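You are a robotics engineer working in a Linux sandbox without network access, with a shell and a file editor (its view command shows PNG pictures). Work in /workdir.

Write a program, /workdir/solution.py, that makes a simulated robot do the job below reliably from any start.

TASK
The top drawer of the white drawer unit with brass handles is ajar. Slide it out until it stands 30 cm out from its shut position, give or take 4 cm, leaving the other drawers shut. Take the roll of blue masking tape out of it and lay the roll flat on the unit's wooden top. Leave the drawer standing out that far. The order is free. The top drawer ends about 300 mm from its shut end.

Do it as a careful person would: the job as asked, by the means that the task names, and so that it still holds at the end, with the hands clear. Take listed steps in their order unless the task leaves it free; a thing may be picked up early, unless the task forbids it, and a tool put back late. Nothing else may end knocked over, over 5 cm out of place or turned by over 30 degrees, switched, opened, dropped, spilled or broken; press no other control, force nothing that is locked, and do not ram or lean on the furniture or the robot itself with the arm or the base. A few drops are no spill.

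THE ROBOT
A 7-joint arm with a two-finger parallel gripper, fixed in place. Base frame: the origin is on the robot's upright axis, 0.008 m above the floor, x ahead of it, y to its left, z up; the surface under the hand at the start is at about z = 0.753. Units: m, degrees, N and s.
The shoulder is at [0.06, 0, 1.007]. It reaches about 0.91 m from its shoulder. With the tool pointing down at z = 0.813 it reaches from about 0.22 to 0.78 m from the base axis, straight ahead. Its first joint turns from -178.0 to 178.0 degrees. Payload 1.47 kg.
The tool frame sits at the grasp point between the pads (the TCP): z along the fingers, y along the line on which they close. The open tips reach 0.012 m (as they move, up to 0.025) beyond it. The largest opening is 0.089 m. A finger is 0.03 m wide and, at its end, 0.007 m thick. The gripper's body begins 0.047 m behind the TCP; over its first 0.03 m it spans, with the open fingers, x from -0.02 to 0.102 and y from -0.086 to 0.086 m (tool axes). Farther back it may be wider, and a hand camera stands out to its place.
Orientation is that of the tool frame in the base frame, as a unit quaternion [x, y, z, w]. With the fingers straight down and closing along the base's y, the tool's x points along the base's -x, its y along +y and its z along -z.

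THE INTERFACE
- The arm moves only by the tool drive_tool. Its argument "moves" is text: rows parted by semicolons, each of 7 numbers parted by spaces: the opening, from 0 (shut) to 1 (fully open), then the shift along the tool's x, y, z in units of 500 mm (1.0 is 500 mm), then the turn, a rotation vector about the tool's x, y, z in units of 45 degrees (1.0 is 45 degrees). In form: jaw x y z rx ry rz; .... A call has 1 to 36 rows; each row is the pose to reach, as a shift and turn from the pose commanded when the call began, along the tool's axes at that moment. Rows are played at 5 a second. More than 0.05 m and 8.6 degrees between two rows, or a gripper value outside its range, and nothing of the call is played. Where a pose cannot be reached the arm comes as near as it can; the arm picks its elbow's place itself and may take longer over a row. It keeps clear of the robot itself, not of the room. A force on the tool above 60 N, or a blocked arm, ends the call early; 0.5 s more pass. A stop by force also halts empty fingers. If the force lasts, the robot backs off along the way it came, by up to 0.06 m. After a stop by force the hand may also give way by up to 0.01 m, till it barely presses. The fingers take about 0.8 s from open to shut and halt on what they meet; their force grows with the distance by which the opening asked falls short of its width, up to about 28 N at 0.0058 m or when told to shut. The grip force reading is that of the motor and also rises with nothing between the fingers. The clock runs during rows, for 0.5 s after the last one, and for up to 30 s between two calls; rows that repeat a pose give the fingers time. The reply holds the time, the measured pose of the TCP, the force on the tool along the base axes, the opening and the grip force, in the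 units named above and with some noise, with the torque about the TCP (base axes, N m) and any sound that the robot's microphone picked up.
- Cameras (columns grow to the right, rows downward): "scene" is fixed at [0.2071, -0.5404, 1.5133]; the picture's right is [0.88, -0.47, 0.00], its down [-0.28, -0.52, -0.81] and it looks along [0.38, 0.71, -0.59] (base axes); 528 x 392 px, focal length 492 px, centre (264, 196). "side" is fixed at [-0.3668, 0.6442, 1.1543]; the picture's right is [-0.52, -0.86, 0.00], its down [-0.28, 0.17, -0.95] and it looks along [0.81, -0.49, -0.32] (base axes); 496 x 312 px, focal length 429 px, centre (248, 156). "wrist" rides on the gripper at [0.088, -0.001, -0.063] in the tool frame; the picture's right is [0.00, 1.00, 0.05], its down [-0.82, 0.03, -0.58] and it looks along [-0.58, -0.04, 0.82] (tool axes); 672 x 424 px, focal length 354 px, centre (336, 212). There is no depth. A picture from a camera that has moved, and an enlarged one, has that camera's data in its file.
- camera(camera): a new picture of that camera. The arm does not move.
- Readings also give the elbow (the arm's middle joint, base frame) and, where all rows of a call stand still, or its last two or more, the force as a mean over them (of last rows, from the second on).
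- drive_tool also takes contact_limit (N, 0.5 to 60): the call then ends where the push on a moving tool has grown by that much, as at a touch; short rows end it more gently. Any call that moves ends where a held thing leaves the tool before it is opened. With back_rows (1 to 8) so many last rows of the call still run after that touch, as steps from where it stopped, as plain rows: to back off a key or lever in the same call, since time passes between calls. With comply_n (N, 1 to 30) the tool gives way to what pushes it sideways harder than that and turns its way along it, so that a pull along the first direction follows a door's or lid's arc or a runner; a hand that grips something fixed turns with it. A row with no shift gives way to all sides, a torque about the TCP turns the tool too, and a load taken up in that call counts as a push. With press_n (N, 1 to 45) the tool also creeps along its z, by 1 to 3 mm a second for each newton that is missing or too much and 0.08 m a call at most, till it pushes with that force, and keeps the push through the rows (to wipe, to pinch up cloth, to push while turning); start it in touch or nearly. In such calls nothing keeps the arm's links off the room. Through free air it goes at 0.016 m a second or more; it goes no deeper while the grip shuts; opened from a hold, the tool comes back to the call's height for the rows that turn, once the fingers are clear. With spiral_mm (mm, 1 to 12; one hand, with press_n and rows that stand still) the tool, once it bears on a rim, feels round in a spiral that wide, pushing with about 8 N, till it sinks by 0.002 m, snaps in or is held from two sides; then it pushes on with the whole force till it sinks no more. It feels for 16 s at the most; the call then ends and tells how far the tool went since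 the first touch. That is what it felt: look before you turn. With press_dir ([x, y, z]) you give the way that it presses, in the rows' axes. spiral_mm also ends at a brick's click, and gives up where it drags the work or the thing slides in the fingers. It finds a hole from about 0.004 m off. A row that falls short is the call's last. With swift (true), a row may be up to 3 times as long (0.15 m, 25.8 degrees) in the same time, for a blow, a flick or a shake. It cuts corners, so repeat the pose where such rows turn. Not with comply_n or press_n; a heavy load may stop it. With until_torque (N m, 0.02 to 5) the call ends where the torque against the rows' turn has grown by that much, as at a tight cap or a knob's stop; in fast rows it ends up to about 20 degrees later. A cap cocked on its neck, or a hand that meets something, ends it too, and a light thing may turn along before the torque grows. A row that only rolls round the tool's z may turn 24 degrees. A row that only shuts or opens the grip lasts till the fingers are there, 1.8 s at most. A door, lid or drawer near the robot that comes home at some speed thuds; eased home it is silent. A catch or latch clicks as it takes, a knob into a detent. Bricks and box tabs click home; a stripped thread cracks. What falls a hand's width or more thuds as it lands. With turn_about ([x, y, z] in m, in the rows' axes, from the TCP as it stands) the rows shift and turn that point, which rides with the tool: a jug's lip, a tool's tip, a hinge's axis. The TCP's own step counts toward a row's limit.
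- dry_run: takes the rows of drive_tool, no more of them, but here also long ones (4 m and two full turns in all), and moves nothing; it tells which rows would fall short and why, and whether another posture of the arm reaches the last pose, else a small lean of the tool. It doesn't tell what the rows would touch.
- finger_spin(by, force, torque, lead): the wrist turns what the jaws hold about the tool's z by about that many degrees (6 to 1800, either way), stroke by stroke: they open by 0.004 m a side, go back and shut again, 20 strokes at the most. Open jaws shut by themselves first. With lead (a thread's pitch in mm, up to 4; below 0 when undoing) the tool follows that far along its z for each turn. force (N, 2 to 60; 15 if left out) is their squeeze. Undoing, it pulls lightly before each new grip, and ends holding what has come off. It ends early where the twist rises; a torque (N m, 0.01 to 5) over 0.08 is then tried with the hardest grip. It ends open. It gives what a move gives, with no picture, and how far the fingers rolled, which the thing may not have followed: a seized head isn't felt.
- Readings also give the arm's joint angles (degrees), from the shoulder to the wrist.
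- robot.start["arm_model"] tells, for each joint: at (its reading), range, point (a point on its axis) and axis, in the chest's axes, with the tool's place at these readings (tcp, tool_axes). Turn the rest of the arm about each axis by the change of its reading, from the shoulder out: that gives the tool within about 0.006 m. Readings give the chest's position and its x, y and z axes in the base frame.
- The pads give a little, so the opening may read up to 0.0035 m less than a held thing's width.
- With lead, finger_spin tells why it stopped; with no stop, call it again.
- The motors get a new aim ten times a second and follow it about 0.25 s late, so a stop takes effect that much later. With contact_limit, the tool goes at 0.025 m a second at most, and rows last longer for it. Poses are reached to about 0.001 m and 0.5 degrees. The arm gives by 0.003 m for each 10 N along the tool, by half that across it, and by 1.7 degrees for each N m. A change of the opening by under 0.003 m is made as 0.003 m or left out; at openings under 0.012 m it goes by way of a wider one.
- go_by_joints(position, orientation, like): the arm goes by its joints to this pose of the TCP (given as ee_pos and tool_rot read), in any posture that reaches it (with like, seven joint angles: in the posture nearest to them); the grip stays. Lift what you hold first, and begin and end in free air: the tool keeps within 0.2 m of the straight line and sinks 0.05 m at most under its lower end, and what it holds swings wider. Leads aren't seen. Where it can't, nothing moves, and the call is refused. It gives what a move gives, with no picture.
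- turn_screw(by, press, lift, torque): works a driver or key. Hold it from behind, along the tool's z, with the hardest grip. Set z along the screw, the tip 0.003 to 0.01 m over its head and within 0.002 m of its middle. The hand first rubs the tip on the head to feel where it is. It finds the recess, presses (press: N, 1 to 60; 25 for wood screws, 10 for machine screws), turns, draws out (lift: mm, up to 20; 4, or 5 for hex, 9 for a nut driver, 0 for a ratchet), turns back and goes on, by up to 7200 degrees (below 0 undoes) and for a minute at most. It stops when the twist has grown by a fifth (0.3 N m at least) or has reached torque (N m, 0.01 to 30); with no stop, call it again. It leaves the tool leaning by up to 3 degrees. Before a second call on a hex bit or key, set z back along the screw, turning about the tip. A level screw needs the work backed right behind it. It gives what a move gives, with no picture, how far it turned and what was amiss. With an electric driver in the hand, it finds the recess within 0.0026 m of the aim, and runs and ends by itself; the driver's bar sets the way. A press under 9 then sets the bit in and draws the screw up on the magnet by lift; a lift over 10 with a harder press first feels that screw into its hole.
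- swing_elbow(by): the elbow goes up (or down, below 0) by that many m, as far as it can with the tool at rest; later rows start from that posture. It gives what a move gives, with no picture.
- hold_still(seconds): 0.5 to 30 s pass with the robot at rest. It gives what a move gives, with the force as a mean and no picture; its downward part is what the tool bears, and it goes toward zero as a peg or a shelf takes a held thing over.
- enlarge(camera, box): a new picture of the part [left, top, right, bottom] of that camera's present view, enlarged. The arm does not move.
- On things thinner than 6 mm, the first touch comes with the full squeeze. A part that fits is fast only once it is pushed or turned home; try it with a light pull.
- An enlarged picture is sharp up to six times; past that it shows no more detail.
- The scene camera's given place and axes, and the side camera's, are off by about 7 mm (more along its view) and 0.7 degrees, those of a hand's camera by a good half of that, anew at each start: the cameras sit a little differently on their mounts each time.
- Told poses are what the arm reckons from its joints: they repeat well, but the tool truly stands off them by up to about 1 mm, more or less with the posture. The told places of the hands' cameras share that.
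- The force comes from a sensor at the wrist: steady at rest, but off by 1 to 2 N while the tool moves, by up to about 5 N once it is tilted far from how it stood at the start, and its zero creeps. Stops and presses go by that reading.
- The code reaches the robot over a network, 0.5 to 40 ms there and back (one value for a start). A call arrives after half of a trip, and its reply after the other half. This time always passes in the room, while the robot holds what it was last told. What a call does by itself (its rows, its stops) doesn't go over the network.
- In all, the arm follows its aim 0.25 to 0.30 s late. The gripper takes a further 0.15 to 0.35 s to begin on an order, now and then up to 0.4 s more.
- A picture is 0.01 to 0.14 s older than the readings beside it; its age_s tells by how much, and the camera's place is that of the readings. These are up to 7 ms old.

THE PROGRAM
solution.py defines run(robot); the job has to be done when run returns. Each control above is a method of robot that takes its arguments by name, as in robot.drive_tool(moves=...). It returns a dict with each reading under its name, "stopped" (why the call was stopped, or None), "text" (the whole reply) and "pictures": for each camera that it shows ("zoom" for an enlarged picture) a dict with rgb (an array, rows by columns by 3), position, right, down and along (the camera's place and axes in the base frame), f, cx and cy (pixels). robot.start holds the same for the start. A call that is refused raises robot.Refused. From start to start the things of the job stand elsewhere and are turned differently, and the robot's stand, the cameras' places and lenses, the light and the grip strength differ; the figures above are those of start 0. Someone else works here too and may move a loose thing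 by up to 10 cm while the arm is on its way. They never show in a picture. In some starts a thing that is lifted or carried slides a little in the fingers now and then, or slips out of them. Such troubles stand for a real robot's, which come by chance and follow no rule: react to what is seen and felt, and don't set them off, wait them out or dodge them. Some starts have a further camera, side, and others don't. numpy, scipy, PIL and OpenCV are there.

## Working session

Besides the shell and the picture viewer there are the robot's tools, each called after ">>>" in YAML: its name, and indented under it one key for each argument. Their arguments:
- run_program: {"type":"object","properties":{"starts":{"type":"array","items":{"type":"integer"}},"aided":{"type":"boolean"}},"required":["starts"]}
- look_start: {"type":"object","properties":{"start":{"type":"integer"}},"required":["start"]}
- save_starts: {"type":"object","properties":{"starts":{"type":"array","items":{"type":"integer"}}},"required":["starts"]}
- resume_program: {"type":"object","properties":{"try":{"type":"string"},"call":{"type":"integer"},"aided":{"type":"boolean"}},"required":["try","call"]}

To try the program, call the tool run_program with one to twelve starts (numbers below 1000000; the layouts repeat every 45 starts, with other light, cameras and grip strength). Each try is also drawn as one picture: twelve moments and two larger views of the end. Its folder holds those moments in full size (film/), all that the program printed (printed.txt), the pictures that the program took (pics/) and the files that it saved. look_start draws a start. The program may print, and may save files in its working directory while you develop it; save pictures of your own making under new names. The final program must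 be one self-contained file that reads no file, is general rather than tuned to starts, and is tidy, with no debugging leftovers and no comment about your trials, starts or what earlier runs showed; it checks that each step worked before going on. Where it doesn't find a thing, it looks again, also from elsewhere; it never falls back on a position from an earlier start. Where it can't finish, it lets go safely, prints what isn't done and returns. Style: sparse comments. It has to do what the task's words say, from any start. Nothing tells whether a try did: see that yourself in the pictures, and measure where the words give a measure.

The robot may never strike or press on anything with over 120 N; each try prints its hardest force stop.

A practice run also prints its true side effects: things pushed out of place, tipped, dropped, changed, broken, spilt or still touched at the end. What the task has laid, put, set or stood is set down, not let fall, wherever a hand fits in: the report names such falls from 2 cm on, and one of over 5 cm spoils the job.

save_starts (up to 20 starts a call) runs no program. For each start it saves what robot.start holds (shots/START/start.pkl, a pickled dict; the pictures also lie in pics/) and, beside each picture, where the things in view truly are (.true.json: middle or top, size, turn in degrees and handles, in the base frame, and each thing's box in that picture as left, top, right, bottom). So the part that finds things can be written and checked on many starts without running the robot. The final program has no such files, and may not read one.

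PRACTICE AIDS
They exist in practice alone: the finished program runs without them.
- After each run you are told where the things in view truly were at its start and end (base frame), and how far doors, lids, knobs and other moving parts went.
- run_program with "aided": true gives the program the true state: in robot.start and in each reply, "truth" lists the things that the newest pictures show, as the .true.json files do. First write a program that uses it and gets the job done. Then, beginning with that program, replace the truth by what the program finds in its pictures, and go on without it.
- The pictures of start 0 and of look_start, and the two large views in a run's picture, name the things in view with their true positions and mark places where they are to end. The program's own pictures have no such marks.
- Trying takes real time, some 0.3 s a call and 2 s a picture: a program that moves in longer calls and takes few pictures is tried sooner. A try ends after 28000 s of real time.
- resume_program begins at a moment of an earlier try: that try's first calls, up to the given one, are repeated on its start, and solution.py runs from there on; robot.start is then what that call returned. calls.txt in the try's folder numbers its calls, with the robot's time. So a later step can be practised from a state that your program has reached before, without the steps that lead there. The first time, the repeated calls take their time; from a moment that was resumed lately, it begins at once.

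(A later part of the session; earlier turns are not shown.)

```bash
cd /workdir && cmp solution.py good_050_final.py && echo same && python -m py_compile solution.py && echo compiles; ls runs | tail -12; cat runs/051_start1016/printed.txt
```

```text
same
compiles
050_start850
050_start895
051_start1001
051_start1006
051_start1011
051_start1016
051_start1021
051_start1026
051_start1030
051_start1036
051_start1041
051_start1049
The roll wasn't gripped where it had been seen; looking again.
The roll didn't arrive in the fingers; looking again.
Done: the roll lies on the top and the drawer stands 30 cm out.
```

View /workdir/runs/051_start1016/film.png

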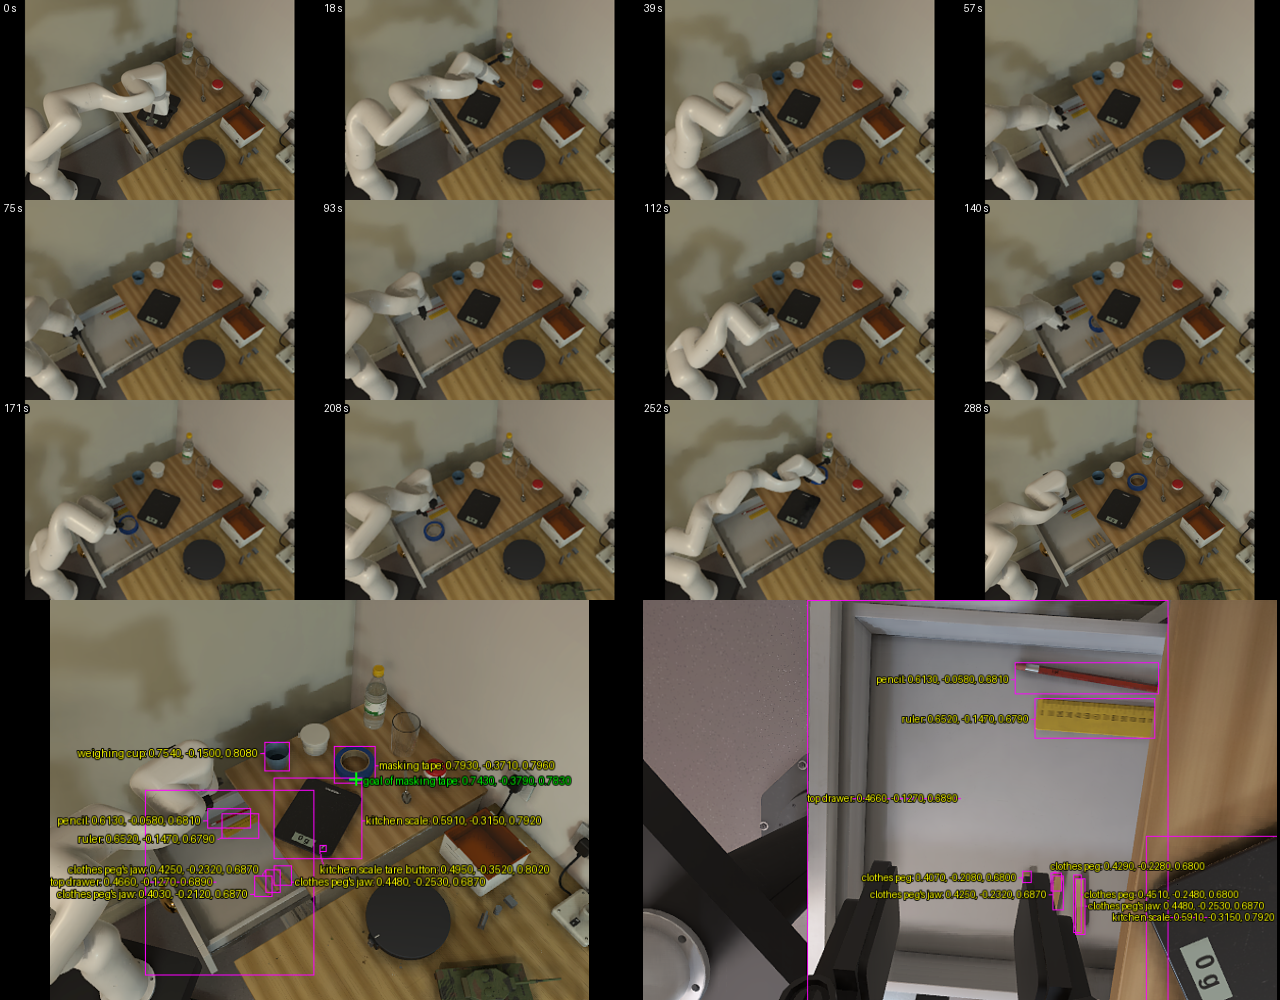

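```bash
cd /workdir/runs/051_start1016 && ls . film pics | head -90; cut -c1-230 calls.txt | sed -n 1,200p
```

```text
.:
calls.txt
film
film.png
pics
printed.txt
solution.py

film:
00_0s.png
01_18s.png
02_39s.png
03_57s.png
04_75s.png
05_93s.png
06_112s.png
07_140s.png
08_171s.png
09_208s.png
10_252s.png
11_288s.png

pics:
000_scene.json
000_scene.png
000_side.json
000_side.png
000_wrist.json
000_wrist.png
008_wrist.json
008_wrist.png
012_wrist.json
012_wrist.png
015_wrist.json
015_wrist.png
019_wrist.json
019_wrist.png
023_wrist.json
023_wrist.png
026_wrist.json
026_wrist.png
042_wrist.json
042_wrist.png
046_wrist.json
046_wrist.png
049_wrist.json
049_wrist.png
066_wrist.json
066_wrist.png
070_wrist.json
070_wrist.png
073_wrist.json
073_wrist.png
091_wrist.json
091_wrist.png
095_wrist.json
095_wrist.png
112_wrist.json
112_wrist.png
115_wrist.json
115_wrist.png
119_wrist.json
119_wrist.png
123_wrist.json
123_wrist.png
127_wrist.json
127_wrist.png
130_wrist.json
130_wrist.png
137_wrist.json
137_wrist.png
140_wrist.json
140_wrist.png
144_wrist.json
144_wrist.png
155_wrist.json
155_wrist.png
159_wrist.json
159_wrist.png
163_wrist.json
163_wrist.png
174_wrist.json
174_wrist.png
1 4.6 s drive_tool
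2 5.4 s drive_tool
3 8.2 s drive_tool
4 9.2 s hold_still
5 9.2 s camera
6 11.9 s drive_tool
7 13.0 s hold_still
8 13.0 s camera
9 15.2 s drive_tool
10 16.2 s hold_still
11 16.2 s camera
12 18.4 s drive_tool
13 19.4 s hold_still
14 19.5 s camera
15 23.3 s drive_tool
16 24.3 s hold_still
17 24.3 s camera
18 27.8 s drive_tool
19 28.8 s hold_still
20 28.8 s camera
21 32.5 s drive_tool
22 33.2 s drive_tool
23 35.0 s drive_tool
24 37.4 s drive_tool
25 39.0 s drive_tool
26 42.7 s drive_tool
27 45.5 s drive_tool
28 47.0 s drive_tool
29 48.0 s drive_tool
30 50.5 s drive_tool
31 51.5 s hold_still
32 51.5 s camera
33 55.7 s drive_tool
34 56.7 s hold_still
35 56.8 s camera
36 58.3 s drive_tool
37 59.4 s hold_still
38 59.4 s camera
39 63.3 s drive_tool
40 66.6 s drive_tool
41 67.5 s drive_tool
42 69.9 s drive_tool
43 71.6 s drive_tool
44 73.3 s drive_tool
45 74.3 s drive_tool
46 75.0 s drive_tool
47 76.8 s drive_tool
48 77.7 s drive_tool
49 80.2 s drive_tool
50 81.3 s hold_still
51 81.3 s camera
52 85.7 s drive_tool
53 86.7 s hold_still
54 86.8 s camera
55 88.3 s drive_tool
56 89.3 s hold_still
57 89.4 s camera
58 93.3 s drive_tool
59 98.3 s drive_tool
60 100.5 s swing_elbow
61 104.6 s drive_tool
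62 112.1 s drive_tool
63 113.5 s drive_tool
64 120.3 s drive_tool
65 126.0 s drive_tool
66 128.6 s drive_tool
67 132.9 s drive_tool
68 134.3 s swing_elbow
69 135.3 s hold_still
70 135.4 s camera
71 140.0 s drive_tool
72 141.0 s hold_still
73 141.0 s camera
74 145.0 s drive_tool
75 149.9 s drive_tool
76 151.3 s swing_elbow
77 155.3 s drive_tool
78 161.6 s drive_tool
79 163.8 s drive_tool
80 170.5 s drive_tool
81 176.3 s drive_tool
82 178.6 s drive_tool
83 183.0 s drive_tool
84 184.3 s swing_elbow
85 185.4 s hold_still
86 185.4 s camera
87 187.3 s drive_tool
88 188.3 s hold_still
89 188.4 s camera
90 197.3 s drive_tool
91 198.4 s hold_still
92 198.4 s camera
93 203.9 s drive_tool
94 205.4 s swing_elbow
95 206.4 s hold_still
96 206.4 s camera
97 208.3 s drive_tool
98 209.4 s hold_still
99 209.4 s camera
100 215.7 s drive_tool
101 216.7 s hold_still
102 216.8 s camera
103 220.5 s drive_tool
104 222.2 s drive_tool
105 224.3 s drive_tool
106 226.9 s drive_tool
107 227.9 s hold_still
108 227.9 s camera
109 229.8 s drive_tool
110 230.8 s hold_still
111 230.9 s camera
112 237.9 s drive_tool
113 239.0 s hold_still
114 239.0 s camera
115 242.9 s drive_tool
116 244.5 s drive_tool
117 251.7 s drive_tool
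118 255.0 s drive_tool
119 256.4 s drive_tool
120 258.3 s drive_tool
121 260.7 s drive_tool
122 262.6 s drive_tool
123 263.6 s hold_still
124 263.6 s camera
125 265.4 s drive_tool
126 266.4 s hold_still
127 266.5 s camera
128 270.1 s drive_tool
129 271.4 s swing_elbow
130 272.4 s hold_still
131 272.4 s camera
132 275.6 s drive_tool
133 276.5 s drive_tool
134 278.9 s drive_tool
135 280.6 s drive_tool
136 281.6 s drive_tool
137 283.3 s drive_tool
138 284.3 s drive_tool
139 286.8 s drive_tool
140 287.8 s hold_still
141 287.8 s camera
```

```bash
cd /workdir && grep -n -B42 -A22 "didn't arrive in the fingers" solution.py
```

```text
1022-    def pick(self, roll, way_in):
1023-        self.arm.opening = PINCH_OPENING
1024-        self.travel(shifted(way_in[0], 0.04 * UP))
1025-        again, _ = find_roll([self.arm.look()], self.fit, self.white, self.opening, roll[2], roll[3])
1026-        if again is None or np.linalg.norm(again[:2] - roll[:2]) > 0.013:
1027-            return False
1028-        self.feel(*way_in)
1029-        if self.pose[0][2] < way_in[-1][0][2] + 0.012:
1030-            self.arm.grip(0.0)
1031-            if 0.25 < self.arm.width / roll[3] < 0.48:
1032-                return True
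1033-            self.arm.grip(PINCH_OPENING)
1034-        self.feel(shifted(self.pose, (way_in[0][0][2] - self.pose[0][2]) * UP), limit=8.0)
1035-        self.feel(way_in[0], limit=15.0)
1036-        return False
1037-
1038-    def lay(self, way):
1039-        """Carry the roll over and set it down; False if it was lost on the way."""
1040-        if not (self.move(*way[:-1], step=0.02, turn=5.0) and self.arm.holding):
1041-            if self.arm.holding:
1042-                self.set_down()
1043-            return False
1044-        self.feel(shifted(way[-1], -0.008 * UP), limit=3.0, step=0.004)
1045-        if self.arm.holding and self.pose[0][2] > way[-1][0][2] + 0.004:
1046-            self.feel(way[-1], limit=10.0, step=0.003)
1047-        arrived = self.arm.holding
1048-        self.let_go()
1049-        return arrived
1050-
1051-    def set_down(self):
1052-        self.feel(shifted(self.pose, (FLOOR - self.corner[2]) * UP))
1053-        self.let_go()
1054-
1055-    def let_go(self):
1056-        self.arm.grip(max(self.arm.width + 0.016, 0.04))
1057-        self.feel(shifted(self.pose, -0.045 * self.pose[1][:, 2]), limit=15.0)
1058-
1059-    def transfer(self, roll, way_in, way, spot):
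1060-        if not self.pick(roll, way_in):
1061-            print("The roll wasn't gripped where it had been seen; looking again.")
1062-            return False
1063-        if not self.lay(way):
1064:            print("The roll didn't arrive in the fingers; looking again.")
1065-            return False
1066-        laid = self.inspect_top(spot)
1067-        if laid is None or not self.lies_well(laid):
1068-            print("The roll doesn't lie flat and free; looking again.")
1069-            self.bad_spots.append(spot)
1070-            return False
1071-        return True
1072-
1073-    def move_roll(self):
1074-        last_drag, futile = np.full(2, np.inf), 0
1075-        for _ in range(20):
1076-            roll = self.locate_roll()
1077-            in_drawer = roll is None or roll[2] < RAIL_BOTTOM
1078-            depth = 0.15 if roll is None else roll[0]
1079-            if in_drawer and depth > -0.025 and self.opening < self.widest - 0.008:
1080-                self.slide_drawer(min(self.opening + depth + 0.075, self.widest + 0.003))
1081-                continue
1082-            if roll is None:
1083-                raise Failure("the roll of tape wasn't found")
1084-            if np.abs(self.arm.joints[:3]).max() > 90:
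1085-                self.unwind()
1086-            plan = self.choose_transfer(roll)
```

```bash
cd /workdir/runs/051_start1016 && ls pics/*wrist.png | tr '\n' ' ' && python - <<'E'
from PIL import Image, ImageDraw
import glob
fs=[f for f in sorted(glob.glob('pics/*_wrist.png')) if 112<=int(f[5:8])<=163]
W,H=448,283
im=Image.new('RGB',(W*3,H*((len(fs)+2)//3)))
for i,f in enumerate(fs):
    t=Image.open(f).convert('RGB').resize((W,H)); ImageDraw.Draw(t).text((4,4),f,fill=(255,255,0)); im.paste(t,(W*(i%3),H*(i//3)))
im.save('/tmp/slip1016.png')
E
```

```text
pics/000_wrist.png pics/008_wrist.png pics/012_wrist.png pics/015_wrist.png pics/019_wrist.png pics/023_wrist.png pics/026_wrist.png pics/042_wrist.png pics/046_wrist.png pics/049_wrist.png pics/066_wrist.png pics/070_wrist.png pics/073_wrist.png pics/091_wrist.png pics/095_wrist.png pics/112_wrist.png pics/115_wrist.png pics/119_wrist.png pics/123_wrist.png pics/127_wrist.png pics/130_wrist.png pics/137_wrist.png pics/140_wrist.png pics/144_wrist.png pics/155_wrist.png pics/159_wrist.png pics/163_wrist.png pics/174_wrist.png 
```

View /tmp/slip1016.png

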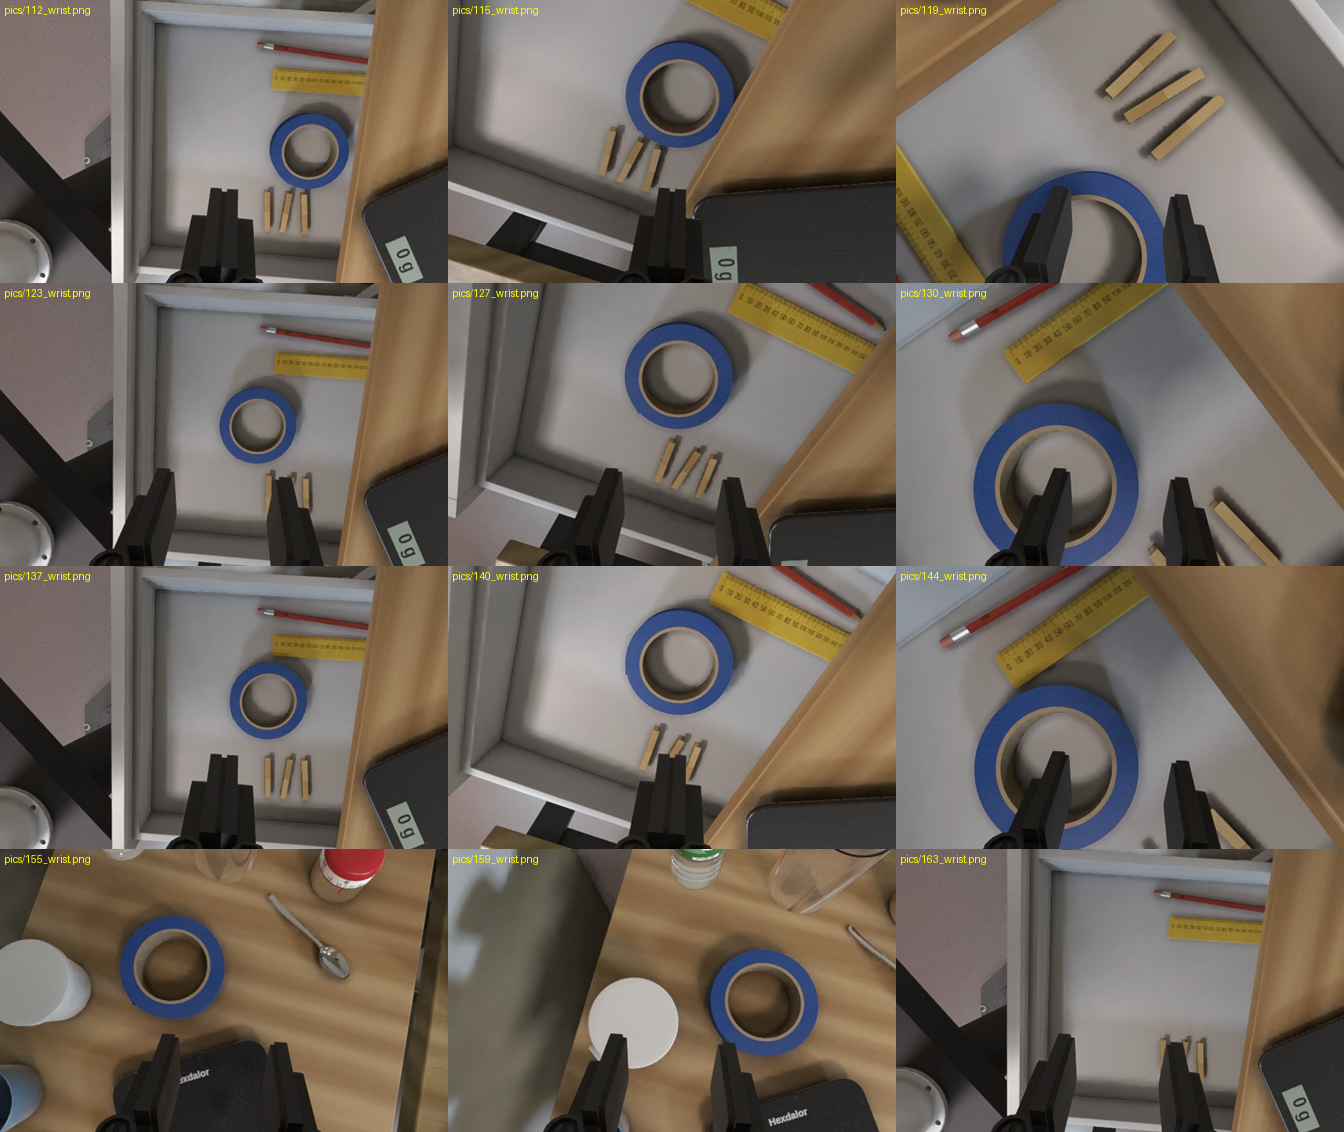

